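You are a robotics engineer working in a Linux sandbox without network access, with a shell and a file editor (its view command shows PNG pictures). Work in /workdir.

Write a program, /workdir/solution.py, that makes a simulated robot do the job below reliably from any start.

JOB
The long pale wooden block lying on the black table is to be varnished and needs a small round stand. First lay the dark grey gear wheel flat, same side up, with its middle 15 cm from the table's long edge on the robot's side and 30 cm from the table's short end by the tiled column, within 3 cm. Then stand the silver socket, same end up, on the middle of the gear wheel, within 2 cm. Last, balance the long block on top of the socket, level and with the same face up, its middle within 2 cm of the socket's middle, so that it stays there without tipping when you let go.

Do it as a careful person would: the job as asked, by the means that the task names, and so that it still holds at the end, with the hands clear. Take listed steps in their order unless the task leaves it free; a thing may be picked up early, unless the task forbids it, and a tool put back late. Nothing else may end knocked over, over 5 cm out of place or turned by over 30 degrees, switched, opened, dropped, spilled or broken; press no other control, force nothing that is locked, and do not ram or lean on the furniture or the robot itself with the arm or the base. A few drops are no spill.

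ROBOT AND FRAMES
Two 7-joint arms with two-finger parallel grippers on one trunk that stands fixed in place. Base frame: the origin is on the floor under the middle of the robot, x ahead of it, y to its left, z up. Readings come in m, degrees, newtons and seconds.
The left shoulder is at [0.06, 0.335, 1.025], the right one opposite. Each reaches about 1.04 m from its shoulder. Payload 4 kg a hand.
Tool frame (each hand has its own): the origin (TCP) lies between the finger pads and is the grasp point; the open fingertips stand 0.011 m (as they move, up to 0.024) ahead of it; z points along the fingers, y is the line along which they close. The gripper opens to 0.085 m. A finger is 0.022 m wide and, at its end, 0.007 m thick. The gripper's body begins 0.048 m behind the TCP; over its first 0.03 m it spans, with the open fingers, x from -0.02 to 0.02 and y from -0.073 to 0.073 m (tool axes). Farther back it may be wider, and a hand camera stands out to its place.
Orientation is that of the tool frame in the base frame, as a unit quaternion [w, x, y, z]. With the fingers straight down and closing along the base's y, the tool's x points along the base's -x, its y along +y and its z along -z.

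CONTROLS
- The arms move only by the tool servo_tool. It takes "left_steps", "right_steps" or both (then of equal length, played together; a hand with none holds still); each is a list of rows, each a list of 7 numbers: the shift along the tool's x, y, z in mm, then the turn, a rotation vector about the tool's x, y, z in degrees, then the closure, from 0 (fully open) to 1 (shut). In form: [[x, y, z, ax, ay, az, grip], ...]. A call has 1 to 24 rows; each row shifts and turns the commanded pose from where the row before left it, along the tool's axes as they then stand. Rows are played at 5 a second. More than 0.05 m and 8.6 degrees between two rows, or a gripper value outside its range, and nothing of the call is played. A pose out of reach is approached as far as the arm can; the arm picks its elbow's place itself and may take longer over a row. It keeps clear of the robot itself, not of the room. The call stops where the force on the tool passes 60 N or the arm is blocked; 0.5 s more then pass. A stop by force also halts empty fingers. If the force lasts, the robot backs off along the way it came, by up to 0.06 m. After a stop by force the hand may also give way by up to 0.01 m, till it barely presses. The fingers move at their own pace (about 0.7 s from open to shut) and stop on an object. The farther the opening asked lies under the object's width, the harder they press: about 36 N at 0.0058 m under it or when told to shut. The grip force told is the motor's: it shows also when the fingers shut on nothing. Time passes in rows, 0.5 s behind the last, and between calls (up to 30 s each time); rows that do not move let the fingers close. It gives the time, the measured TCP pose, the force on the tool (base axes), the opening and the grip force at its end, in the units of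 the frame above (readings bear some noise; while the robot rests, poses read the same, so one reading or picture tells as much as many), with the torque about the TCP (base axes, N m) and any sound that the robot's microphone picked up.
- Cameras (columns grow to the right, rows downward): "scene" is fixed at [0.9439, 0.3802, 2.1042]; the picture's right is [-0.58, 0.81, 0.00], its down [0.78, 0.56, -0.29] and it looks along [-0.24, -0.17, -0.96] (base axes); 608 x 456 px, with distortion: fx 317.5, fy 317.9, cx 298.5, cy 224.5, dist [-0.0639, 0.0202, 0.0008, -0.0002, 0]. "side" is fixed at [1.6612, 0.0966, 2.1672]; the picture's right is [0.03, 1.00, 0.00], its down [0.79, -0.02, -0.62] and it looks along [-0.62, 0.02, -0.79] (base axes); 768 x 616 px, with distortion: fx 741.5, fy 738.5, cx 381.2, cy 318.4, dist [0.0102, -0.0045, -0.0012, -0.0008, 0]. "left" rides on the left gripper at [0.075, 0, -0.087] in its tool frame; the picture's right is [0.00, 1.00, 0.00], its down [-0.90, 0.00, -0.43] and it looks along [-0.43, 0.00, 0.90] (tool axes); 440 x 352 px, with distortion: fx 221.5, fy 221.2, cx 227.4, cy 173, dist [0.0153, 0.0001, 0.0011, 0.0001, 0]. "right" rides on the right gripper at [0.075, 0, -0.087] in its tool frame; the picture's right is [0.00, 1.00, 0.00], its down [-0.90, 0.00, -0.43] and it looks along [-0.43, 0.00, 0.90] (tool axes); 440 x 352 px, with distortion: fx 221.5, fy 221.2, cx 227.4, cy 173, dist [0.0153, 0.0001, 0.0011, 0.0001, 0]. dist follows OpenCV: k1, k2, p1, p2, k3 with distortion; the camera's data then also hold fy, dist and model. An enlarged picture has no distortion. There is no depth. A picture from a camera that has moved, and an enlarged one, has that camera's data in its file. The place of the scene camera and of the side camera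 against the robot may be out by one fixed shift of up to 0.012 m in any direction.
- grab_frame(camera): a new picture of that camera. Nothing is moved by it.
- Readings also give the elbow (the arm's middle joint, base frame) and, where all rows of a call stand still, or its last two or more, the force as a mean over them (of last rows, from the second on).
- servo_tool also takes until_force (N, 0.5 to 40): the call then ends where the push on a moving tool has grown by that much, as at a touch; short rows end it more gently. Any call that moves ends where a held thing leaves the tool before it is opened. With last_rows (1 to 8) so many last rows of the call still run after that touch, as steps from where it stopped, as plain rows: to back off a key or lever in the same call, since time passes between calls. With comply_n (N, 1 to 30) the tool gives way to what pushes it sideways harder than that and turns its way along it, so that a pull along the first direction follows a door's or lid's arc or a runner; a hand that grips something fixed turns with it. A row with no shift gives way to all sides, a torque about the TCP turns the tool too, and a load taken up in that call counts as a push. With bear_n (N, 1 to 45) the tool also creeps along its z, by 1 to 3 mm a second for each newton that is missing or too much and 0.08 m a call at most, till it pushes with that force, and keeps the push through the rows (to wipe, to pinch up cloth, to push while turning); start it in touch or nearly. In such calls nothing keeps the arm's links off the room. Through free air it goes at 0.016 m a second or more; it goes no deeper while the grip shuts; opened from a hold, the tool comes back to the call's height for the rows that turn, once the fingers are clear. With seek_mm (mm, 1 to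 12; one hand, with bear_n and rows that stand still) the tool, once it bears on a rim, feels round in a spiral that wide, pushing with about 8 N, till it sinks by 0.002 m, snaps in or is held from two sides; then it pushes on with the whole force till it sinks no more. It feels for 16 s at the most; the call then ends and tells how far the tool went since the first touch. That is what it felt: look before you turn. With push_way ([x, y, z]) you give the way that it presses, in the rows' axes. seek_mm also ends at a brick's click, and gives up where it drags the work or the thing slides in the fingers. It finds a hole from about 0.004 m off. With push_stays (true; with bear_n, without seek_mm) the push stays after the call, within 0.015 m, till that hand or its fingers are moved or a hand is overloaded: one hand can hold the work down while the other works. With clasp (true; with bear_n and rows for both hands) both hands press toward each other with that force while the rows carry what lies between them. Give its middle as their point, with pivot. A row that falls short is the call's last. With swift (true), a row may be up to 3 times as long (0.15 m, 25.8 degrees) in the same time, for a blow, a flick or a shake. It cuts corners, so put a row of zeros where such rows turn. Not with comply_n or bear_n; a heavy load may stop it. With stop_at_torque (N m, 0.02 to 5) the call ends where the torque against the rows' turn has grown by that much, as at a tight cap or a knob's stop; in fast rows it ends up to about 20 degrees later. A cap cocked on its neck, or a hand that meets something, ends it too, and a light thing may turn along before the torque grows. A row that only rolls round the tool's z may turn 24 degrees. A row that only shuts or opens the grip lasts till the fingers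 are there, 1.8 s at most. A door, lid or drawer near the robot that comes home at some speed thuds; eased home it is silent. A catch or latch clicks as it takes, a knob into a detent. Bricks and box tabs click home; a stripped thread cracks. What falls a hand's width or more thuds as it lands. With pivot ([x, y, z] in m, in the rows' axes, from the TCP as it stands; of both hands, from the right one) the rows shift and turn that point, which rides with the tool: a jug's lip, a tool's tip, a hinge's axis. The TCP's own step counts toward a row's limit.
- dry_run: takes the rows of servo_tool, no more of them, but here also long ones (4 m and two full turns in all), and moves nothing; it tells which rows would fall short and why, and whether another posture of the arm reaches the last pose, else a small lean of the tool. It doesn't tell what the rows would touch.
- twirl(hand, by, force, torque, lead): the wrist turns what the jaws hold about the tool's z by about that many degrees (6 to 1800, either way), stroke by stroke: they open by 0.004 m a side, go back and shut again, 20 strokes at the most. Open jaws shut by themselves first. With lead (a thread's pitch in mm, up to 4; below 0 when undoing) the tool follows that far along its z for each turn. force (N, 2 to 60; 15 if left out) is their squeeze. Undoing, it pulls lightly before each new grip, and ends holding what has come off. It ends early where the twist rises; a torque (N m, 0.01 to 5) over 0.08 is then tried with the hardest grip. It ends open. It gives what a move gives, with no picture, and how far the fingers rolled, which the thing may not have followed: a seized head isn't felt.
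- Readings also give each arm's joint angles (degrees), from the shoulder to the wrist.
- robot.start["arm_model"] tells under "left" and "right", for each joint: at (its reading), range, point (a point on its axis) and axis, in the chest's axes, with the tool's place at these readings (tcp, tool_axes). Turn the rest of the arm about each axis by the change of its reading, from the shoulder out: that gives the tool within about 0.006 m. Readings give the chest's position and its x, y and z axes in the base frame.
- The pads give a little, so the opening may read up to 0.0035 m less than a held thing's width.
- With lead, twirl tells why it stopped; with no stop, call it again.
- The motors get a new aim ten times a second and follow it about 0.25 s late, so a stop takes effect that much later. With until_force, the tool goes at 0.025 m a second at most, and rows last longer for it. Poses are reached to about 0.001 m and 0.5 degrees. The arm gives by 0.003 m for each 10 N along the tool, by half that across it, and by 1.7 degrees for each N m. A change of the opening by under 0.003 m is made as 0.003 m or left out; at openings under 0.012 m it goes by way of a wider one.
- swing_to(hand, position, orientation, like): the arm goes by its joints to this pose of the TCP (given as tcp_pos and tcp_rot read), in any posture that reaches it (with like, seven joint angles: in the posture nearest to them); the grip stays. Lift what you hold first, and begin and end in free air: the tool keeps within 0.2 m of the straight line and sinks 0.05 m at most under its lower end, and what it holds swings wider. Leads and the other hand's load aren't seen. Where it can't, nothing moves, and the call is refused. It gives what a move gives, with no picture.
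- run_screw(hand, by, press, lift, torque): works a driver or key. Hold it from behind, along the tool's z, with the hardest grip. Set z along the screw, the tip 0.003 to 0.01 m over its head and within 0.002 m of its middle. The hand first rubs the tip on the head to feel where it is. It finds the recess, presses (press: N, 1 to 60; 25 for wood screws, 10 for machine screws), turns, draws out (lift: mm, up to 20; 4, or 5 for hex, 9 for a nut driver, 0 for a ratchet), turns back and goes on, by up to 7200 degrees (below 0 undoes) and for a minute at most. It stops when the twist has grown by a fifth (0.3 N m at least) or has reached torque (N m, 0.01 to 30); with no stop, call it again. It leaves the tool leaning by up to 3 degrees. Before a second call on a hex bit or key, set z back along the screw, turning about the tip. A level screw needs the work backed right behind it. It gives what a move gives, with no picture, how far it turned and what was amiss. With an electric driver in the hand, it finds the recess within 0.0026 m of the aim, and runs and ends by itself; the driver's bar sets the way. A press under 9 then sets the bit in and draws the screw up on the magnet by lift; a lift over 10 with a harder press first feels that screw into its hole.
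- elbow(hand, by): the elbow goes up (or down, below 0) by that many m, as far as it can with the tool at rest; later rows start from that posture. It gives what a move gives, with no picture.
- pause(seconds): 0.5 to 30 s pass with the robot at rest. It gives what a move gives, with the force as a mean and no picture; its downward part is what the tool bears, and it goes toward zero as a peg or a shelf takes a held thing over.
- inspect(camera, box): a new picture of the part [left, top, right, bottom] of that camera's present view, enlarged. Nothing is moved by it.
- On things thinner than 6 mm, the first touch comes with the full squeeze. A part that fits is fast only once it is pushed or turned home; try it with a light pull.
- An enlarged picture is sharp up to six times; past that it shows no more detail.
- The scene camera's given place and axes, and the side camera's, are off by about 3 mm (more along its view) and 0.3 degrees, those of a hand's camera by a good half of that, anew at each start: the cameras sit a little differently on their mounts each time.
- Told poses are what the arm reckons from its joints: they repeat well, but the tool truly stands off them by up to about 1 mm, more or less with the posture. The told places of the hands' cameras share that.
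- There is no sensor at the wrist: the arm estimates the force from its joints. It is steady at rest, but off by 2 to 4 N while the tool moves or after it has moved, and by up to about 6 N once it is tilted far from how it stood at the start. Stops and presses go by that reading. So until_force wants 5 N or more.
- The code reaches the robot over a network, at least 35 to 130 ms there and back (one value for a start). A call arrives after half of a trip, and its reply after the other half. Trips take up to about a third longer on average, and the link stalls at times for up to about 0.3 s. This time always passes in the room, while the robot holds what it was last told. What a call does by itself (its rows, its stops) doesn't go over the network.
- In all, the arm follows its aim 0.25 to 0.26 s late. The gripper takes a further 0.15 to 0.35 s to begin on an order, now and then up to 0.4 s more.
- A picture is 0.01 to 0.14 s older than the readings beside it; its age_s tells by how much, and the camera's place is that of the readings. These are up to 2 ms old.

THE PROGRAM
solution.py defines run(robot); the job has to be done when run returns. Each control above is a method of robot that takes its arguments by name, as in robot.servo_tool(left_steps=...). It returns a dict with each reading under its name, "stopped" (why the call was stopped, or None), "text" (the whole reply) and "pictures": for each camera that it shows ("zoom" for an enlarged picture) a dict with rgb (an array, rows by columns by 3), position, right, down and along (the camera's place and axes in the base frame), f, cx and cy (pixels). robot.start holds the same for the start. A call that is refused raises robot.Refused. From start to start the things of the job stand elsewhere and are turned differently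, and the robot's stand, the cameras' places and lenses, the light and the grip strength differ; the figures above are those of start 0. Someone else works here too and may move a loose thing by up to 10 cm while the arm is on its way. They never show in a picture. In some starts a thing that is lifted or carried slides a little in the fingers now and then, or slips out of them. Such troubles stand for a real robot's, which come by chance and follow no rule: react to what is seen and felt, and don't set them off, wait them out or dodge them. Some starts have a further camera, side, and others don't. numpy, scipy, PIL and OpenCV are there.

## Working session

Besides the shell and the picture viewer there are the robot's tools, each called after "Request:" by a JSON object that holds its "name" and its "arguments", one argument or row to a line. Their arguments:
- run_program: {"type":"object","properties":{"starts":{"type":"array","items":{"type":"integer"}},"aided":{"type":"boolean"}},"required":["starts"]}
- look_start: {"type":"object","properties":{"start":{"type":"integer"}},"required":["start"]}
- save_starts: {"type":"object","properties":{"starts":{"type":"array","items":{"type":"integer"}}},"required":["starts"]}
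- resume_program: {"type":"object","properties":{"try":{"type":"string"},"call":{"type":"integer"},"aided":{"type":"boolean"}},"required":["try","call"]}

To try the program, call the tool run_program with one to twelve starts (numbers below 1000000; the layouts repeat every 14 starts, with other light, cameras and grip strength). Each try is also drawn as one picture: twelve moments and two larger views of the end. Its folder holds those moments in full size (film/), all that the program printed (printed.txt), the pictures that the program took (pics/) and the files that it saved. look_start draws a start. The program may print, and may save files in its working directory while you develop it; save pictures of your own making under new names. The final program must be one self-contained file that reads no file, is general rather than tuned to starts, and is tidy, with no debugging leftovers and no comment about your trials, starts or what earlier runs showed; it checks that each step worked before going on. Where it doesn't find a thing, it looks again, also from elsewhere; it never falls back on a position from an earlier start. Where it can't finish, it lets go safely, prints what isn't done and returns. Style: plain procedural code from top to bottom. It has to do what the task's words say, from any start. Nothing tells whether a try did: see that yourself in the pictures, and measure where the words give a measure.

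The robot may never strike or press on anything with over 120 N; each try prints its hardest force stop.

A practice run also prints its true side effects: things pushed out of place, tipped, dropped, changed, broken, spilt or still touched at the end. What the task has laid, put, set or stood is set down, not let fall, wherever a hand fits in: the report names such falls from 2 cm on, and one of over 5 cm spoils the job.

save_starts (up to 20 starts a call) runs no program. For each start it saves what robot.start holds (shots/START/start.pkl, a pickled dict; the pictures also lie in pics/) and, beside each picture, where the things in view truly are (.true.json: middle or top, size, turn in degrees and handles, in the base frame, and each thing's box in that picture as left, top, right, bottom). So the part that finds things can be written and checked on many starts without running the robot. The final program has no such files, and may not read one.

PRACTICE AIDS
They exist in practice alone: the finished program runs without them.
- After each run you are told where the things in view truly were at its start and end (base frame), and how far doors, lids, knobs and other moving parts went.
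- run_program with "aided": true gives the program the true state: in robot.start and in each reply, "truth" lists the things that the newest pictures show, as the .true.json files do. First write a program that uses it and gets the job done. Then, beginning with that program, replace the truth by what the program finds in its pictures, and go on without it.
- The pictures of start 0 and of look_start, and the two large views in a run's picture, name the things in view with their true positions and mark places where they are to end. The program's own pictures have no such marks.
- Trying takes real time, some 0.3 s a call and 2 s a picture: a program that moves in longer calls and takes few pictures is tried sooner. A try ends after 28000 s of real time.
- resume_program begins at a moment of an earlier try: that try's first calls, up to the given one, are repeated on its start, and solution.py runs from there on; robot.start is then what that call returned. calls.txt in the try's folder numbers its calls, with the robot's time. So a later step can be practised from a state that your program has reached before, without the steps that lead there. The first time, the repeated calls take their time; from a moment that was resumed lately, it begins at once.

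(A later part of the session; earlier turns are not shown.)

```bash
        follow(robot, state, hand, [backed_off(plan["place"], 0.05), viewpoint(plan, plan["place"])], 0.012)
        look_again(robot, state, name)
    else:
        let_go(robot, state, hand)
        resting = dict(state["things"][name], rot=turn(heading_of(state["things"][name]["rot"][:, 0])))
        state["things"][name] = dict(resting, pos=np.r_[resting["pos"][:2], TABLE_Z + SIZE[name][2] / 2])


# ---------------------------------------------------------------- the job

def get_ready(robot, state):
    """Finds the table roughly and brings both hands to their rests, with their cameras ahead."""
    pic = tidy_picture(state, "scene", robot.start["pictures"]["scene"])
    state["table"] = rough_table(pic)
    for hand in SHOULDER:
        arm = robot.start["arm_model"][hand]
        note_pose(state, hand, 90 * np.sign(arm["at"][6] * arm["axis"][6][2]))
        rest = rest_pose(state, hand)
        follow(robot, state, hand, [np.r_[rest[:3], state["pose"][hand][3:]], rest], 0.04)


def build_stack(robot, state):
    for _ in range(20):
        survey(robot, state)
        step = next((name for name in STEPS if not is_done(state, name)), None)
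        if step is None:
            return
        if step not in state["things"] and not search_with_hands(robot, state, step, search_points(state, None)):
            print("The", step, "cannot be found.")
            return
        plan = None if is_done(state, step) else pick_up(robot, state, step)
        if plan is not None:
            deliver(robot, state, plan)


def run(robot):
    state = dict(reading=robot.start, pose={}, opening={hand: FULLY_OPEN for hand in SHOULDER}, working=None,
                 fixed_cameras=[camera for camera in ("scene", "side") if camera in robot.start["pictures"]],
                 camera_shift={}, table=None, things={}, mistaken=[])
    try:
        get_ready(robot, state)
        if find_table(robot, state):
            build_stack(robot, state)
        else:
            print("The table's corner cannot be found.")
    except robot.Refused as refusal:
        print("The robot refused a call:", refusal)
        if state["working"] is not None and state["opening"][state["working"]] == 0:
            let_go(robot, state, state["working"])
    park(robot, state)
    for name, words in STEPS.items():
        print("Done:" if is_done(state, name) else "Not done:", words)
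EOF
python3 - <<'EOF'
s=open('/workdir/dev/part1.py').read()
s=s.replace('GEAR_SPOT = np.array([0.15, 0.30, 0.0])','GEAR_SPOT = (0.15, 0.30)')
s=s.replace('def centre_on_fingers(pic, place, rot):\n    """Shifts a hand camera sideways so that the open fingers stand evenly about the tool."""','def finger_offset(pic, place, rot):\n    """The sideways shift of a hand\'s camera after which the open fingers stand evenly about the tool."""')
s=s.replace('    return dict(pic, position=pic["position"] - peak(shifts * cell, likeness) * rot[:, 1])','    return -peak(shifts * cell, likeness) * rot[:, 1]')
open('/workdir/dev/part1.py','w').write(s)
EOF
cat dev/part1.py dev/part2.py > dev/core.py && wc -l dev/core.py
cat > dev/t2.py <<'EOF'
import sys,time; sys.path.insert(0,'/workdir/dev')
from common import load,NAMES
from core import *
np.set_printoptions(suppress=True,precision=3,linewidth=200)
def make(i):
    s,t=load(i); top=[v for v in t.values() if 'top' in v][0]['top']
    st=dict(table=dict(corner=np.array([top[0]-0.2625,top[1]-0.595,0.8]),rot=np.eye(3)),things={},working=None,pose={})
    for k,v in t.items():
        if k in NAMES: n=NAMES[k]; st['things'][n]=dict(name=n,pos=np.r_[v['centre'][:2],0.8+SIZE[n][2]/2],rot=turn(v['yaw']),measured=True)
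    st['things']['sander']=dict(name='sander',pos=on_table(st['table'],0.395,0.59)+0.0175*Z,rot=turn(90))
    return st
if __name__=='__main__':
  for i in range(14):
    st=make(i); print(i,lookout(st,on_table(st['table'],0.02,0.14)))
    for n in STEPS:
        t0=time.time(); p=choose_plan(st,n); t1=time.time()
        if p is None: print(i,n,None); break
        r=route(st,p,p['grasp'],shifted(p['place'],0.02*Z),LOAD_LIMIT)
        print(i,n,p['name'],p['to_goal'],round(p['cost'],1),p['hand'],p['grasp'],p['place'],p['opening'],'d',round(stretch(p['hand'],p['grasp']),3),'load',round(shoulder_load(p['hand'],p['grasp'],n),2),'route',len(r),round(r[:,2].max()-p['grasp'][2],3),round(t1-t0,1),round(time.time()-t1,1))
        st['things'][n]=dict(held_thing(p,p['place']),measured=True)
EOF
python3 dev/t2.py
```

```text
1206 dev/core.py
0 ('right', array([ 0.587, -0.29 ,  1.028,  0.   , 10.   ]))
0 gear gear True 0.1 right [ 0.594 -0.307  0.818  0.     5.   ] [ 0.685 -0.13   0.818 10.     5.   ] 0.085 d 0.518 load 2.45 route 11 0.02 0.3 0.3
0 socket socket True 1.0 left [  0.786   0.085   0.831 -20.     25.   ] [  0.682  -0.128   0.857 -30.     25.   ] 0.068 d 0.643 load 2.93 route 14 0.046 0.4 0.4
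0 block block True 3.1 right [ 0.582  0.231  0.838 88.    25.   ] [ 0.683 -0.131  0.902 30.    25.   ] 0.085 d 0.683 load 3.25 route 21 0.084 0.2 0.4
1 ('right', array([ 0.537, -0.29 ,  1.028,  0.   , 10.   ]))
1 gear gear True 10.4 right [ 0.926 -0.289  0.821  0.    40.   ] [  0.635  -0.13    0.821 -20.     40.   ] 0.085 d 0.67 load 3.52 route 19 0.02 0.2 0.4
1 socket socket True 0.5 right [ 0.618 -0.221  0.828 60.     0.   ] [ 0.634 -0.13   0.854 40.     0.   ] 0.068 d 0.581 load 2.46 route 7 0.046 0.7 0.3
1 block block True 3.2 left [  0.624   0.191   0.837 -92.     15.   ] [  0.634  -0.129   0.901 -40.     15.   ] 0.085 d 0.581 load 2.63 route 19 0.084 0.2 0.4
2 ('right', array([ 0.588, -0.29 ,  1.028,  0.   , 10.   ]))
2 gear gear True 6.6 right [ 0.903 -0.229  0.821 10.    35.   ] [ 0.686 -0.129  0.821 50.    35.   ] 0.085 d 0.674 load 3.5 route 14 0.02 0.1 0.3
2 socket socket True 1.0 left [  0.8     0.098   0.831 -20.     25.   ] [  0.683  -0.128   0.857 -30.     25.   ] 0.068 d 0.652 load 2.97 route 17 0.046 0.3 0.4
2 block block True 4.8 right [ 0.625  0.213  0.838 88.    30.   ] [ 0.684 -0.131  0.902 40.    30.   ] 0.085 d 0.689 load 3.3 route 20 0.084 0.2 0.4
3 ('right', array([ 0.588, -0.29 ,  1.028,  0.   , 10.   ]))
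3 gear gear True 4.2 right [ 0.835 -0.059  0.821 20.    30.   ] [ 0.686 -0.129  0.821 50.    30.   ] 0.085 d 0.671 load 3.43 route 10 0.02 0.2 0.3
3 socket socket True 1.0 left [  0.798   0.06    0.831 -20.     25.   ] [  0.683  -0.128   0.857 -30.     25.   ] 0.068 d 0.662 load 3.02 route 13 0.046 0.3 0.3
3 block block True 4.7 left [  0.661   0.169   0.838 -92.     25.   ] [  0.684  -0.129   0.902 -40.     25.   ] 0.085 d 0.614 load 2.81 route 22 0.084 0.2 0.4
4 ('right', array([ 0.587, -0.34 ,  1.028,  0.   , 10.   ]))
4 gear gear True 4.0 right [  0.871  -0.444   0.821 -10.     30.   ] [  0.685  -0.18    0.821 -20.     30.   ] 0.085 d 0.667 load 3.41 route 18 0.02 0.1 0.4
4 socket socket True 16.6 right [ 0.976 -0.004  0.827 20.    55.   ] [ 0.678 -0.182  0.853 20.    55.   ] 0.068 d 0.72 load 3.47 route 19 0.046 0.2 0.4
4 block block True 1.0 right [ 0.588 -0.013  0.836 88.     5.   ] [ 0.684 -0.18   0.9   40.     5.   ] 0.085 d 0.616 load 2.78 route 13 0.084 0.3 0.3
5 ('right', array([ 0.587, -0.24 ,  1.028,  0.   , 10.   ]))
5 gear gear True 0.4 right [ 0.7  -0.01  0.82 30.   15.  ] [ 0.685 -0.08   0.82  20.    15.   ] 0.085 d 0.645 load 3.16 route 5 0.02 0.3 0.3
5 socket socket True 3.9 right [ 0.866 -0.038  0.83  20.    35.   ] [  0.68   -0.079   0.856 -10.     35.   ] 0.068 d 0.684 load 3.19 route 11 0.046 0.3 0.3
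5 block block True 1.9 right [ 0.563  0.201  0.838 88.    20.   ] [ 0.683 -0.081  0.902 40.    20.   ] 0.085 d 0.667 load 3.14 route 17 0.084 0.2 0.4
6 ('right', array([ 0.537, -0.24 ,  1.028,  0.   , 10.   ]))
6 gear gear True 1.0 left [  0.751   0.001   0.82  -30.     20.   ] [  0.635  -0.08    0.82  -30.     20.   ] 0.085 d 0.668 load 3.32 route 9 0.02 0.2 0.3
6 socket socket True 7.1 right [ 0.956 -0.113  0.828 10.    50.   ] [ 0.629 -0.082  0.854 20.    50.   ] 0.068 d 0.687 load 3.31 route 19 0.046 0.2 0.4
6 block block True 2.6 left [  0.646   0.213   0.837 -92.     10.   ] [  0.634  -0.08    0.901 -40.     10.   ] 0.085 d 0.603 load 2.71 route 19 0.084 0.2 0.4
7 ('right', array([ 0.538, -0.29 ,  1.028,  0.   , 10.   ]))
7 gear gear True 0.8 right [  0.635  -0.345   0.82  -20.     15.   ] [ 0.636 -0.13   0.82  10.    15.   ] 0.085 d 0.509 load 2.5 route 13 0.02 0.3 0.4
7 socket socket True 0.7 right [ 0.782 -0.135  0.83  20.    20.   ] [ 0.633 -0.13   0.856 10.    20.   ] 0.068 d 0.651 load 2.93 route 9 0.046 0.4 0.3
7 block block True 3.0 left [  0.662   0.1     0.837 -92.     15.   ] [  0.635  -0.129   0.901 -40.     15.   ] 0.085 d 0.634 load 2.89 route 16 0.084 0.2 0.4
8 ('right', array([ 0.538, -0.24 ,  1.028,  0.   , 10.   ]))
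8 gear gear True 0.4 right [  0.757  -0.223   0.819 -10.     10.   ] [ 0.636 -0.08   0.819  0.    10.   ] 0.085 d 0.663 load 3.19 route 11 0.02 0.2 0.3
8 socket socket True 12.5 right [ 0.984 -0.044  0.827 20.    55.   ] [ 0.629 -0.082  0.853 20.    55.   ] 0.068 d 0.716 load 3.45 route 19 0.046 0.2 0.4
8 block block True 0.7 right [ 0.542  0.104  0.836 88.     5.   ] [ 0.635 -0.08   0.9   50.     5.   ] 0.085 d 0.644 load 2.92 route 13 0.084 0.3 0.4
9 ('right', array([ 0.587, -0.24 ,  1.028,  0.   , 10.   ]))
9 gear gear True 7.8 right [ 0.912 -0.222  0.821  0.    40.   ] [  0.686  -0.08    0.821 -10.     40.   ] 0.085 d 0.664 load 3.49 route 15 0.02 0.1 0.4
9 socket socket True 8.8 left [  0.946   0.032   0.826 -10.     60.   ] [  0.678  -0.076   0.852 -30.     60.   ] 0.068 d 0.674 load 3.3 route 17 0.046 0.2 0.4
9 block block True 5.2 left [  0.736   0.238   0.838 -92.     20.   ] [  0.683  -0.079   0.902 -40.     20.   ] 0.085 d 0.688 load 3.13 route 20 0.084 0.2 0.4
10 ('right', array([ 0.537, -0.29 ,  1.028,  0.   , 10.   ]))
10 gear gear True 12.2 right [ 0.941 -0.314  0.821  0.    40.   ] [  0.636  -0.13    0.821 -10.     40.   ] 0.085 d 0.683 load 3.59 route 20 0.02 0.1 0.4
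10 socket socket True 0.4 right [ 0.629 -0.232  0.828 50.     0.   ] [ 0.634 -0.13   0.854 30.     0.   ] 0.068 d 0.589 load 2.5 route 7 0.046 0.7 0.3
10 block block True 0.7 right [ 0.528  0.034  0.835 88.     0.   ] [ 0.634 -0.13   0.899 50.     0.   ] 0.085 d 0.608 load 2.72 route 13 0.084 0.4 0.4
11 ('right', array([ 0.538, -0.29 ,  1.028,  0.   , 10.   ]))
11 gear gear True 0.0 right [ 0.545 -0.17   0.817 20.     0.   ] [ 0.635 -0.13   0.817 20.     0.   ] 0.085 d 0.522 load 2.42 route 7 0.02 0.4 0.3
11 socket socket True 0.4 right [ 0.753 -0.094  0.83  20.    15.   ] [ 0.634 -0.131  0.856 20.    15.   ] 0.068 d 0.662 load 2.93 route 9 0.046 0.4 0.3
11 block block True 8.1 left [  0.763   0.122   0.838 -85.     20.   ] [  0.635  -0.129   0.902 -50.     20.   ] 0.085 d 0.709 load 3.28 route 17 0.084 0.1 0.4
12 ('right', array([ 0.448, -0.093,  1.03 , 20.   , 20.   ]))
12 gear gear True 19.4 right [  0.887  -0.126   0.821 -30.     50.   ] [ 0.587  0.07   0.821 10.    50.   ] 0.085 d 0.703 load 3.61 route 23 0.02 0.1 0.4
12 socket socket True 5.1 left [  0.858  -0.008   0.83  -20.     35.   ] [ 0.581  0.069  0.856 10.    35.   ] 0.068 d 0.694 load 3.24 route 18 0.046 0.3 0.4
12 block block True 1.5 left [  0.701   0.207   0.835 -92.      0.   ] [  0.585   0.07    0.899 -60.      0.   ] 0.085 d 0.665 load 2.99 route 12 0.084 0.2 0.3
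13 ('right', array([ 0.587, -0.34 ,  1.028,  0.   , 10.   ]))
13 gear gear True 3.0 right [ 0.848 -0.181  0.821 10.    30.   ] [  0.685  -0.18    0.821 -20.     30.   ] 0.085 d 0.651 load 3.34 route 11 0.02 0.2 0.3
13 socket socket True 1.6 left [  0.797  -0.023   0.831 -30.     30.   ] [  0.681  -0.177   0.857 -40.     30.   ] 0.068 d 0.67 load 3.09 route 11 0.046 0.4 0.3
13 block block True 1.8 right [ 0.636  0.066  0.837 88.    15.   ] [ 0.684 -0.181  0.901 30.    15.   ] 0.085 d 0.666 load 3.08 route 16 0.084 0.3 0.4
```

```bash
cd /workdir && ls && ls dev && wc -l dev/part1.py dev/part2.py && cat dev/part1.py
```

```text
dev
pics
runs
shots
solution.py
start0
aided.py
col.py
common.py
core.py
ev1.py
ev10.py
ev11.py
ev12.py
ev2.py
ev3.py
ev4.py
ev5.py
ev6.py
ev7.py
ev8.py
ev9.py
lay.py
mont.py
o1.py
o2.py
o3.py
out
part1.py
part2.py
t1.py
t2.py
tab.py
tile.py
vis.py
  443 dev/part1.py
  763 dev/part2.py
 1206 total
"""Lays the gear wheel at its place, stands the socket on it and balances the long block on top.

A thing is a dict with its name, its middle (pos) and its axes (rot) in the base frame.
A tool pose is [x, y, z, heading, tilt]: the fingers always close along a level line, and with a
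positive tilt they point ahead along the heading, with the hand's camera on top.
"""
import cv2
import numpy as np
from scipy.ndimage import map_coordinates
from scipy.spatial.transform import Rotation

X, Y, Z = np.eye(3)
TABLE_Z, TABLE_DEPTH, TABLE_LENGTH = 0.80, 0.525, 1.19
SIZE = {"gear": np.array([0.079, 0.079, 0.026]), "socket": np.array([0.039, 0.039, 0.038]),
        "block": np.array([0.250, 0.060, 0.050]), "sander": np.array([0.112, 0.068, 0.035])}
ON_ITS_SIDE = np.array([[0.0, 0, 1], [0, 1, 0], [-1, 0, 0]])

STEPS = {"gear": "the gear wheel laid at its place", "socket": "the socket stood on the gear wheel",
         "block": "the long block balanced on the socket"}
GEAR_SPOT = (0.15, 0.30)
SUPPORT = {"socket": "gear", "block": "socket"}
FOOT_IN_STACK = {"gear": 0.0, "socket": 0.026, "block": 0.064}
TOLERANCE = {"gear": 0.018, "socket": 0.010, "block": 0.010}


# ---------------------------------------------------------------- geometry

def turn(degrees, axis=Z):
    return Rotation.from_rotvec(np.radians(degrees) * axis).as_matrix()


def heading_of(way):
    return np.degrees(np.arctan2(way[1], way[0]))


def apart(a, b):
    """The level distance between two points."""
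    return np.hypot(a[0] - b[0], a[1] - b[1])


def is_upright(thing):
    return thing["rot"][2, 2] > np.cos(np.radians(8))


def is_standing(thing):
    return thing["rot"][2, 2] > 0.7


def inside_table(table, points):
    """How far points lie inside the table's edges."""
    x, y, _ = np.moveaxis((points - table["corner"]) @ table["rot"], -1, 0)
    return np.minimum(np.minimum(x, TABLE_DEPTH - x), np.minimum(y, TABLE_LENGTH - y))


def on_table(table, x, y):
    """The point x from the long edge on the robot's side and y from the end by the column."""
    return table["corner"] + table["rot"] @ [x, y, 0]


# ---------------------------------------------------------------- pictures

def project(pic, points):
    """Pixel positions of base-frame points; points behind the camera land far outside."""
    rays = points - pic["position"]
    depth = rays @ pic["along"]
    x = np.clip(rays @ pic["right"] / np.maximum(depth, 0.01), -2, 2)
    y = np.clip(rays @ pic["down"] / np.maximum(depth, 0.01), -2, 2)
    if pic.get("dist") is not None:
        k1, k2, p1, p2, k3 = pic["dist"]
        r2 = np.minimum(x * x + y * y, 2)
        gain = 1 + r2 * (k1 + r2 * (k2 + r2 * k3))
        x, y = (x * gain + 2 * p1 * x * y + p2 * (r2 + 2 * x * x),
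                y * gain + p1 * (r2 + 2 * y * y) + 2 * p2 * x * y)
    pixels = np.stack([pic["f"] * x + pic["cx"], pic.get("fy", pic["f"]) * y + pic["cy"]], -1)
    return np.where((depth > 0.01)[..., None], pixels, -1e4)


def in_picture(pic, pixels):
    height, width = pic["rgb"].shape[:2]
    return ((pixels > 2) & (pixels < [width - 3, height - 3])).all(-1)


def pixel_size(pic, point):
    return max((point - pic["position"]) @ pic["along"], 0.03) / pic["f"]


def shades(pic, blur):
    """The picture on a logarithmic scale, so that dark and bright edges weigh alike."""
    return np.log(cv2.GaussianBlur(pic["rgb"].astype(np.float32), (0, 0), blur) + 12)


def plane_view(pic, origin, rot, xs, ys):
    """The picture laid onto a grid along the first two axes of rot, and the cells that it covers."""
    grid = origin + xs[:, None, None] * rot[:, 0] + ys[None, :, None] * rot[:, 1]
    pixels = project(pic, grid).astype(np.float32)
    seen = in_picture(pic, pixels)
    blur = max(0.5, 0.5 * (xs[1] - xs[0]) / pixel_size(pic, grid[seen].mean(0) if seen.any() else origin))
    return cv2.remap(shades(pic, blur), pixels[..., 0], pixels[..., 1], cv2.INTER_LINEAR), seen


def edge_field(view, seen):
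    """Edge directions as doubled angles, clear edges counting about 1 and grain about 0."""
    grey = cv2.GaussianBlur(view.mean(-1), (0, 0), 0.6)
    slope = cv2.Sobel(grey, cv2.CV_32F, 1, 0) + 1j * cv2.Sobel(grey, cv2.CV_32F, 0, 1)
    seen = cv2.erode(seen.astype(np.uint8), np.ones((5, 5), np.uint8)) > 0
    grain = np.median(np.abs(slope[seen])) if seen.any() else 1.0
    return (slope ** 2 / (np.abs(slope) ** 2 + (2 * grain + 0.01) ** 2) * seen).astype(np.complex64)


def peak(positions, scores):
    """The middle of the highest hump."""
    near = np.abs(positions - positions[np.argmax(scores)]) < 3.5 * (positions[1] - positions[0])
    weights = (np.maximum(scores - 0.6 * scores.max(), 0) + 1e-12) * near
    return float(positions @ weights / weights.sum())


def finger_offset(pic, place, rot):
    """The sideways shift of a hand's camera after which the open fingers stand evenly about the tool."""
    cell = 0.0004
    view, seen = plane_view(pic, place + 0.011 * rot[:, 0], rot[:, [2, 1]],
                            np.arange(-0.032, 0.012, cell), np.arange(-170, 171) * cell)
    field = edge_field(view, seen)
    mirrored = field[:, ::-1]
    shifts = np.arange(-20, 21)
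    likeness = np.array([(np.roll(field, -k, 1)[:, 260:320] * np.roll(mirrored, k, 1)[:, 260:320]).real.mean()
                         for k in shifts])
    return -peak(shifts * cell, likeness) * rot[:, 1]


# ---------------------------------------------------------------- finding the table

def step_across(view, seen, axis):
    """How much darker and how much less blue the view gets along an axis, over four cells."""
    change = np.roll(view, 2, axis) - np.roll(view, -2, axis)
    valid = np.roll(seen, 2, axis) & np.roll(seen, -2, axis)
    np.moveaxis(valid, axis, 0)[[0, 1, -2, -1]] = False
    return change.mean(-1) * valid, (change[..., 2] - change[..., 1]) * valid, valid


def rough_table(pic):
    """Where a dark rectangle of the table's size lies best on the edges in a wide picture."""
    cell = 0.006
    xs, ys = np.arange(-0.35, 0.90, cell), np.arange(-1.0, 1.4, cell)
    deep, long = round(TABLE_DEPTH / cell), round(TABLE_LENGTH / cell)
    origin = np.array([0.5, 0.0, TABLE_Z])
    best_score, best = -np.inf, None
    for yaw in range(-25, 26):
        view, seen = plane_view(pic, origin, turn(yaw), xs, ys)
        inward = step_across(view, seen, 0)[0]
        darker, bluer, _ = step_across(view, seen, 1)
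        sides = np.cumsum(np.clip(inward, -0.4, 0.4)[:-deep] + np.clip(-inward, -0.1, 0.3)[deep:], 1)
        ends = np.cumsum(np.clip(darker + 3 * bluer, -0.4, 0.4)[:, :-long] + np.clip(-darker, -0.1, 0.3)[:, long:], 0)
        clutter = np.cumsum(np.cumsum(np.minimum(np.hypot(inward, darker), 0.5), 0), 1)
        clutter = clutter[deep - 4:-4] - clutter[4:4 - deep]
        score = (sides[:, long:] - sides[:, :-long] + 1.5 * (ends[deep:] - ends[:-deep])
                 - 0.02 * (clutter[:, deep:deep - long] - clutter[:, 4:4 - long]))
        i, j = np.unravel_index(np.argmax(score), score.shape)
        if score[i, j] > best_score:
            best_score, best = score[i, j], dict(corner=origin + turn(yaw) @ [xs[i], ys[j], 0], rot=turn(yaw))
    return best


def fit_table(pic, table, cell, length, yaws):
    """Measures the long edge on the robot's side and the end by the column near a known place."""
    across = np.arange(-0.045, 0.045, cell)
    trials = []
    for yaw in yaws:
        view, seen = plane_view(pic, table["corner"], turn(yaw) @ table["rot"], across, np.arange(0, length, cell))
        rows = np.clip(step_across(view, seen, 0)[0], -0.6, 0.6).mean(1)
        trials.append((rows.max(), yaw, peak(across, rows)))
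    contrast, yaw, x = max(trials)
    rot = turn(yaw) @ table["rot"]
    view, seen = plane_view(pic, table["corner"], rot, x + np.arange(0.004, 0.45 * length, cell), across)
    darker, bluer, valid = step_across(view, seen, 1)
    columns = np.clip(darker + 3 * bluer, -0.5, 0.5).sum(0) / np.maximum(valid.sum(0), 0.3 * len(valid))
    if min(contrast, columns.max()) < 0.08:
        return None
    return dict(corner=table["corner"] + rot @ [x, peak(across, columns), 0], rot=rot)


# ---------------------------------------------------------------- finding the things

def circle(radius, z, count):
    """Rows of a point on a circle and the direction of the circle there."""
    a = np.linspace(0, 2 * np.pi, count, endpoint=False)
    return np.c_[radius * np.cos(a), radius * np.sin(a), np.full(count, z), -np.sin(a), np.cos(a), 0 * a]


def line(start, end, count):
    way = (end - start) / np.linalg.norm(end - start)
    return np.c_[start + np.outer((np.arange(count) + 0.5) / count, end - start), np.tile(way, (count, 1))]


def gear_edges():
    a = np.arange(49) * np.pi / 24
    radius = np.where(np.arange(49) % 2, 0.035, 0.0395)
    teeth = np.c_[radius * np.cos(a), radius * np.sin(a), np.full(49, 0.0052)]
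    return (np.vstack([line(p, q, 2) for p, q in zip(teeth, teeth[1:])]),
            np.vstack([circle(0.0108, 0.013, 16), circle(0.0194, 0.0127, 16)]))


def socket_edges(eye, standing):
    mouth = circle(0.0146, 0.019, 40)
    if standing:
        return circle(0.019, 0.0188, 40), mouth
    outline = []
    for sign in (1, -1):
        rim = circle(0.0190, sign * 0.0183, 36)
        outline.append(rim if sign * eye[2] > 0.019 else rim[rim[:, :2] @ eye[:2] > 0])
        a = np.arctan2(eye[1], eye[0]) + sign * np.arccos(0.0194 / max(np.hypot(*eye[:2]), 0.02))
        x, y = 0.0194 * np.cos(a), 0.0194 * np.sin(a)
        outline.append(line(np.array([x, y, -0.017]), np.array([x, y, 0.017]), 16))
    return np.vstack(outline), mouth if eye[2] > 0.3 * np.linalg.norm(eye) else mouth[:0]


def block_edges(eye):
    """The outline of the chamfered block, running round it always the same way."""
    signs = np.array([[x, y, z] for x in (1, -1) for y in (1, -1) for z in (1, -1)])
    corners = np.vstack([signs * (SIZE["block"] / 2 - 0.003 * (1 - axis)) for axis in (X, Y, Z)])
    rays = corners - eye
    flat = rays[:, :2] / np.maximum(-rays[:, 2:], 0.002)
    hull = corners[cv2.convexHull(flat.astype(np.float32), returnPoints=False)[:, 0]]
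    sides = [line(p, q, int(np.linalg.norm(q - p) / 0.003))
             for p, q in zip(hull, np.roll(hull, -1, 0)) if np.linalg.norm(q - p) > 0.01]
    edges = np.vstack(sides)
    return edges[np.abs(edges[:, 3]) > 0.7], edges[np.abs(edges[:, 3]) <= 0.7]


def edges_of(thing, eye):
    """Points on the edges that show from the eye, their directions, and which of them are details.

    The details are the gear's hub, the socket's mouth and the block's ends.
    """
    eye = (eye - thing["pos"]) @ thing["rot"]
    if thing["name"] == "gear":
        outline, details = gear_edges()
    elif thing["name"] == "socket":
        outline, details = socket_edges(eye, is_standing(thing))
    else:
        outline, details = block_edges(eye)
    edges = np.vstack([outline, details])
    return (thing["pos"] + edges[:, :3] @ thing["rot"].T, edges[:, 3:] @ thing["rot"].T,
            np.arange(len(edges)) >= len(outline))


def fit(pic, thing, shifts, turns, reach):
    """Moves a thing along the given shifts and about the given axes till its edges lie on the picture's.

    The result tells what share of its outline and of its details the picture bears out.
    """
    thing = dict(thing)
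    size = pixel_size(pic, thing["pos"])
    blur = max(0.8, 0.0003 / size)
    logs = shades(pic, blur)
    wooden = thing["name"] == "block"
    grey = logs.mean(-1) + (2 * (logs[..., 0] - logs[..., 2]) if wooden else 0)
    for span in np.maximum(reach / size * np.array([1, 1, 0.7, 0.5, 0.3, 0.2, 0.1]), 2 * blur):
        points, ways, detail = edges_of(thing, pic["position"])
        shown = in_picture(pic, project(pic, points))
        if shown.sum() < 20:
            return dict(thing, outline=0.0, details=0.0, score=0.0)
        points, ways, detail = points[shown], ways[shown], detail[shown]
        pixels = project(pic, points)
        along = project(pic, points + 1e-4 * ways) - pixels
        along /= np.maximum(np.linalg.norm(along, axis=1, keepdims=True), 1e-9)
        normal = along[:, ::-1] * [1, -1]
        offsets = np.arange(-span, span + 0.01, 0.25 * blur)
        probe = pixels[:, None] + offsets[:, None] * normal[:, None]
        across, lengthwise = [map_coordinates(grey, (probe - blur / 2 * way[:, None]).T[::-1], order=1, mode="nearest").T
                              - map_coordinates(grey, (probe + blur / 2 * way[:, None]).T[::-1], order=1, mode="nearest").T
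                              for way in (normal, along)]
        strength = np.maximum((-across if wooden else np.abs(across)) - np.abs(lengthwise), 0)
        best = np.argmax(strength * np.exp(-0.7 * (offsets / span) ** 2), 1)
        miss, height = offsets[best], strength[np.arange(len(best)), best]
        weight = height ** 2 / (height ** 2 + (0.06 if wooden else 0.015) ** 2)
        motions = list(shifts) + [np.cross(way, points - thing["pos"]) / 0.03 for way in turns]
        jacobian = np.stack([((project(pic, points + 1e-5 * m) - pixels) * normal).sum(1) / 1e-5 for m in motions], 1)
        step = np.zeros(len(motions))
        for _ in range(4):
            trust = weight / (1 + ((miss - jacobian @ step) / (0.35 * span)) ** 2)
            step = np.linalg.solve(jacobian.T @ (trust[:, None] * jacobian) + 0.02 / size ** 2 * np.eye(len(step)),
                                   jacobian.T @ (trust * miss))
        thing["pos"] = thing["pos"] + step[:len(shifts)] @ np.reshape(shifts, (-1, 3))
        spin = step[len(shifts):] @ np.reshape(turns, (-1, 3)) / 0.03
        thing["rot"] = Rotation.from_rotvec(spin).as_matrix() @ thing["rot"]
    borne = weight * (np.abs(miss - jacobian @ step) < max(0.6 * span, (0.002 if wooden else 0.0007) / size))
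    return dict(thing, outline=borne[~detail].sum() / max((~detail).sum(), 20),
                details=borne[detail].sum() / max(detail.sum(), 10), score=borne.mean())


def slide(pic, guesses, reach):
    """Slides guesses of a round thing over the level about their place; returns the four best places."""
    cell, middle, eye = 0.001, guesses[0]["pos"], pic["position"]
    count, rim = int(reach / cell), 45
    axis = np.arange(-count - rim, count + rim + 1) * cell
    side = 2 * count + 1
    fields, totals = {}, np.zeros((len(guesses), side, side), np.float32)
    for guess, total in zip(guesses, totals):
        points, ways, _ = edges_of(guess, eye)
        top = round(points[:, 2].max(), 3)
        levels = np.round(top + 0.007 * np.round((points[:, 2] - top) / 0.007), 3)
        rays = points - eye
        cells = np.round((eye + rays * ((levels - eye[2]) / rays[:, 2])[:, None] - middle)[:, :2] / cell)
        flat = ways - rays * (ways[:, 2] / rays[:, 2])[:, None]
        wanted = -np.exp(2j * np.arctan2(flat[:, 0], flat[:, 1])) / len(points)
        for level, (i, j), way in zip(levels, np.clip(cells, -rim, rim).astype(int) + rim, wanted.astype(np.complex64)):
            if level not in fields:
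                field = edge_field(*plane_view(pic, np.r_[middle[:2], level], np.eye(3), axis, axis))
                fields[level] = field.real.copy(), field.imag.copy()
            total += way.real * fields[level][0][i:i + side, j:j + side]
            total += way.imag * fields[level][1][i:i + side, j:j + side]
    best, found = totals.max(0), []
    for _ in range(4):
        i, j = np.unravel_index(np.argmax(best), best.shape)
        found.append(dict(guesses[np.argmax(totals[:, i, j])], match=best[i, j],
                          pos=middle + [(i - count) * cell, (j - count) * cell, 0]))
        cv2.circle(best, (int(j), int(i)), 12, -1, -1)
    return found


def warm_patch(pic, table, name, middle, reach, other=None):
    """The place where a box of a thing's size covers the most wood colour, leaving out another box."""
    cell = 0.005
    axis = np.arange(-reach - 0.15, reach + 0.15, cell)
    view, seen = plane_view(pic, middle, np.eye(3), axis, axis)
    grid = middle + axis[:, None, None] * X + axis[None, :, None] * Y
    inside = inside_table(table, grid)
    if (seen & (inside > 0)).sum() < 100:
        return dict(name=name, pos=middle, rot=np.eye(3), match=0.0)
    view = view - np.median(view[seen & (inside > 0)], 0)
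    warm = np.clip((view[..., 0] - view[..., 2] - 0.05) / 0.12, 0, 1) * (view[..., 0] > 0.1) * seen * (inside > -0.08)
    if other is not None:
        warm *= (np.abs((grid - other["pos"]) @ other["rot"])[..., :2] > SIZE[other["name"]][:2] / 2 + 0.01).any(-1)
    stencil = np.stack(np.meshgrid(*[np.arange(-30, 31) * cell] * 2, indexing="ij"), -1)
    best = dict(match=-np.inf)
    for yaw in range(0, 180, 4):
        beyond = (np.abs(stencil @ turn(yaw)[:2, :2]) - SIZE[name][:2] / 2).max(-1)
        box, band = beyond < 0, (beyond > 0) & (beyond < 0.02)
        score = cv2.filter2D(warm.astype(np.float32), -1, box / box.sum() - 0.3 * band / band.sum(),
                             borderType=cv2.BORDER_CONSTANT) * (inside > -0.03)
        i, j = np.unravel_index(np.argmax(score), score.shape)
        if score[i, j] > best["match"]:
            best = dict(name=name, pos=grid[i, j], rot=turn(yaw), match=score[i, j])
    return best


def looks_like_socket(pic, thing):
    """A standing socket shows its floor where the gear has a black bore; a lying one glints without colour."""
    axis = np.arange(-0.032, 0.0321, 0.002)
    view = plane_view(pic, thing["pos"] + (0.019 if is_standing(thing) else 0.0) * Z, np.eye(3), axis, axis)[0]
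    radius = np.hypot(axis[:, None], axis)
    view = view - np.median(view[radius > 0.028], 0)
    if np.median(view[radius < 0.007]) < -0.5:
        return False
    body = view[radius < 0.017]
    warmth = np.median(body[:, 0] - body[:, 2])
    return is_standing(thing) or (warmth < 0.12 and np.ptp(np.percentile(body.mean(1), [5, 95])) > 0.45)


def convinces(pic, thing):
    if thing["name"] != "socket":
        return thing["outline"] > 0.6
    if is_standing(thing):
        clear = thing["details"] > 0.3 and thing["outline"] + thing["details"] + 2 * thing["match"] > 2.2
    else:
        clear = thing["outline"] + thing["match"] > 1.0
    return clear and looks_like_socket(pic, thing)


def settle(pic, guess):
    """Fits a round thing that is nearly in place."""
    return fit(pic, guess, [X, Y], [] if guess["name"] == "socket" and is_standing(guess) else [Z], 0.002)


def confirm(pic, thing, reach):
    """The thing measured anew if the picture shows it within reach of its place, else None."""
    if thing["name"] == "block":
        seen = fit(pic, thing, [X, Y], [Z], reach)
    else:
        seen = settle(pic, slide(pic, [thing], reach)[0])
    return seen if convinces(pic, seen) and apart(seen["pos"], thing["pos"]) < reach else None


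def find_gear(pic, state, middle, reach):
    place = np.r_[middle[:2], TABLE_Z + SIZE["gear"][2] / 2]
    for guess in slide(pic, [dict(name="gear", pos=place, rot=turn(a)) for a in (0, 3.75, 7.5, 11.25)], reach):
        if guess["match"] > 0.25 and inside_table(state["table"], guess["pos"]) > -0.01:
            gear = settle(pic, guess)
            if convinces(pic, gear):
                return gear
    return None


def turn_mouth(pic, socket, earlier):
    """Decides which end of a lying socket is the open one."""
    both = [socket, dict(socket, rot=turn(180) @ socket["rot"])]
    eye = (pic["position"] - socket["pos"]) / np.linalg.norm(pic["position"] - socket["pos"])
    facing, away = sorted(both, key=lambda thing: -thing["rot"][:, 2] @ eye)
    if facing["rot"][:, 2] @ eye > 0.4:
        return facing if settle(pic, facing)["details"] > 0.5 else away
    return facing if earlier is None else max(both, key=lambda thing: thing["rot"][:, 2] @ earlier["rot"][:, 2])


def find_socket(pic, state, middle, reach):
    """Looks for the socket on the table and on the gear, first standing and then lying."""
    gear = state["things"].get("gear")
    levels = [(np.r_[middle[:2], TABLE_Z + 0.019], reach, False)]
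    if gear is not None and apart(gear["pos"], middle) < 1.5 * reach:
        levels.append((gear["pos"] + 0.032 * Z, 0.03, True))
    for rots in ([np.eye(3)], [turn(a) @ ON_ITS_SIDE for a in range(0, 180, 12)]):
        found = []
        for place, span, on_gear in levels:
            for guess in slide(pic, [dict(name="socket", pos=place, rot=rot) for rot in rots], span):
                over_gear = gear is not None and apart(guess["pos"], gear["pos"]) < 0.042
                if guess["match"] > 0.35 and over_gear == on_gear and inside_table(state["table"], guess["pos"]) > -0.01:
                    found.append(settle(pic, guess))
        found = [socket for socket in found if convinces(pic, socket)]
        if found:
            socket = max(found, key=lambda thing: thing["score"] + thing["match"])
            return socket if is_standing(socket) else turn_mouth(pic, socket, state["things"].get("socket"))
    return None


def find_block(pic, state, middle, reach):
    """Looks for the block; from near by it also tells whether it lies on the table, on the stack or aslant."""
    patch = warm_patch(pic, state["table"], "block", np.r_[middle[:2], TABLE_Z + 0.025], reach)
    if patch["match"] < 0.6:
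        return None
    ray = (patch["pos"] - pic["position"]) / (patch["pos"][2] - pic["position"][2])
    guesses = [dict(patch, pos=patch["pos"] + foot * ray) for foot in (0.0, FOOT_IN_STACK["block"])]
    block = fit(pic, guesses[0], [X, Y], [Z], 0.015)
    if pic["position"][2] < TABLE_Z + 0.6:
        guesses.append(dict(patch, pos=patch["pos"] + 0.03 * ray))
        block = max((fit(pic, guess, [X, Y, Z], [Z, guess["rot"][:, 1]], 0.02) for guess in guesses),
                    key=lambda thing: thing["outline"] + thing["details"])
        for guess in guesses[:2]:
            if is_upright(block) and abs(block["pos"][2] - 0.005 - guess["pos"][2]) < 0.015:
                level = dict(block, pos=np.r_[block["pos"][:2], guess["pos"][2]], rot=turn(heading_of(block["rot"][:, 0])))
                block = fit(pic, level, [X, Y], [Z], 0.012)
    return block if convinces(pic, block) and block["details"] > 0.3 else None


FINDERS = {"gear": find_gear, "socket": find_socket, "block": find_block}
```

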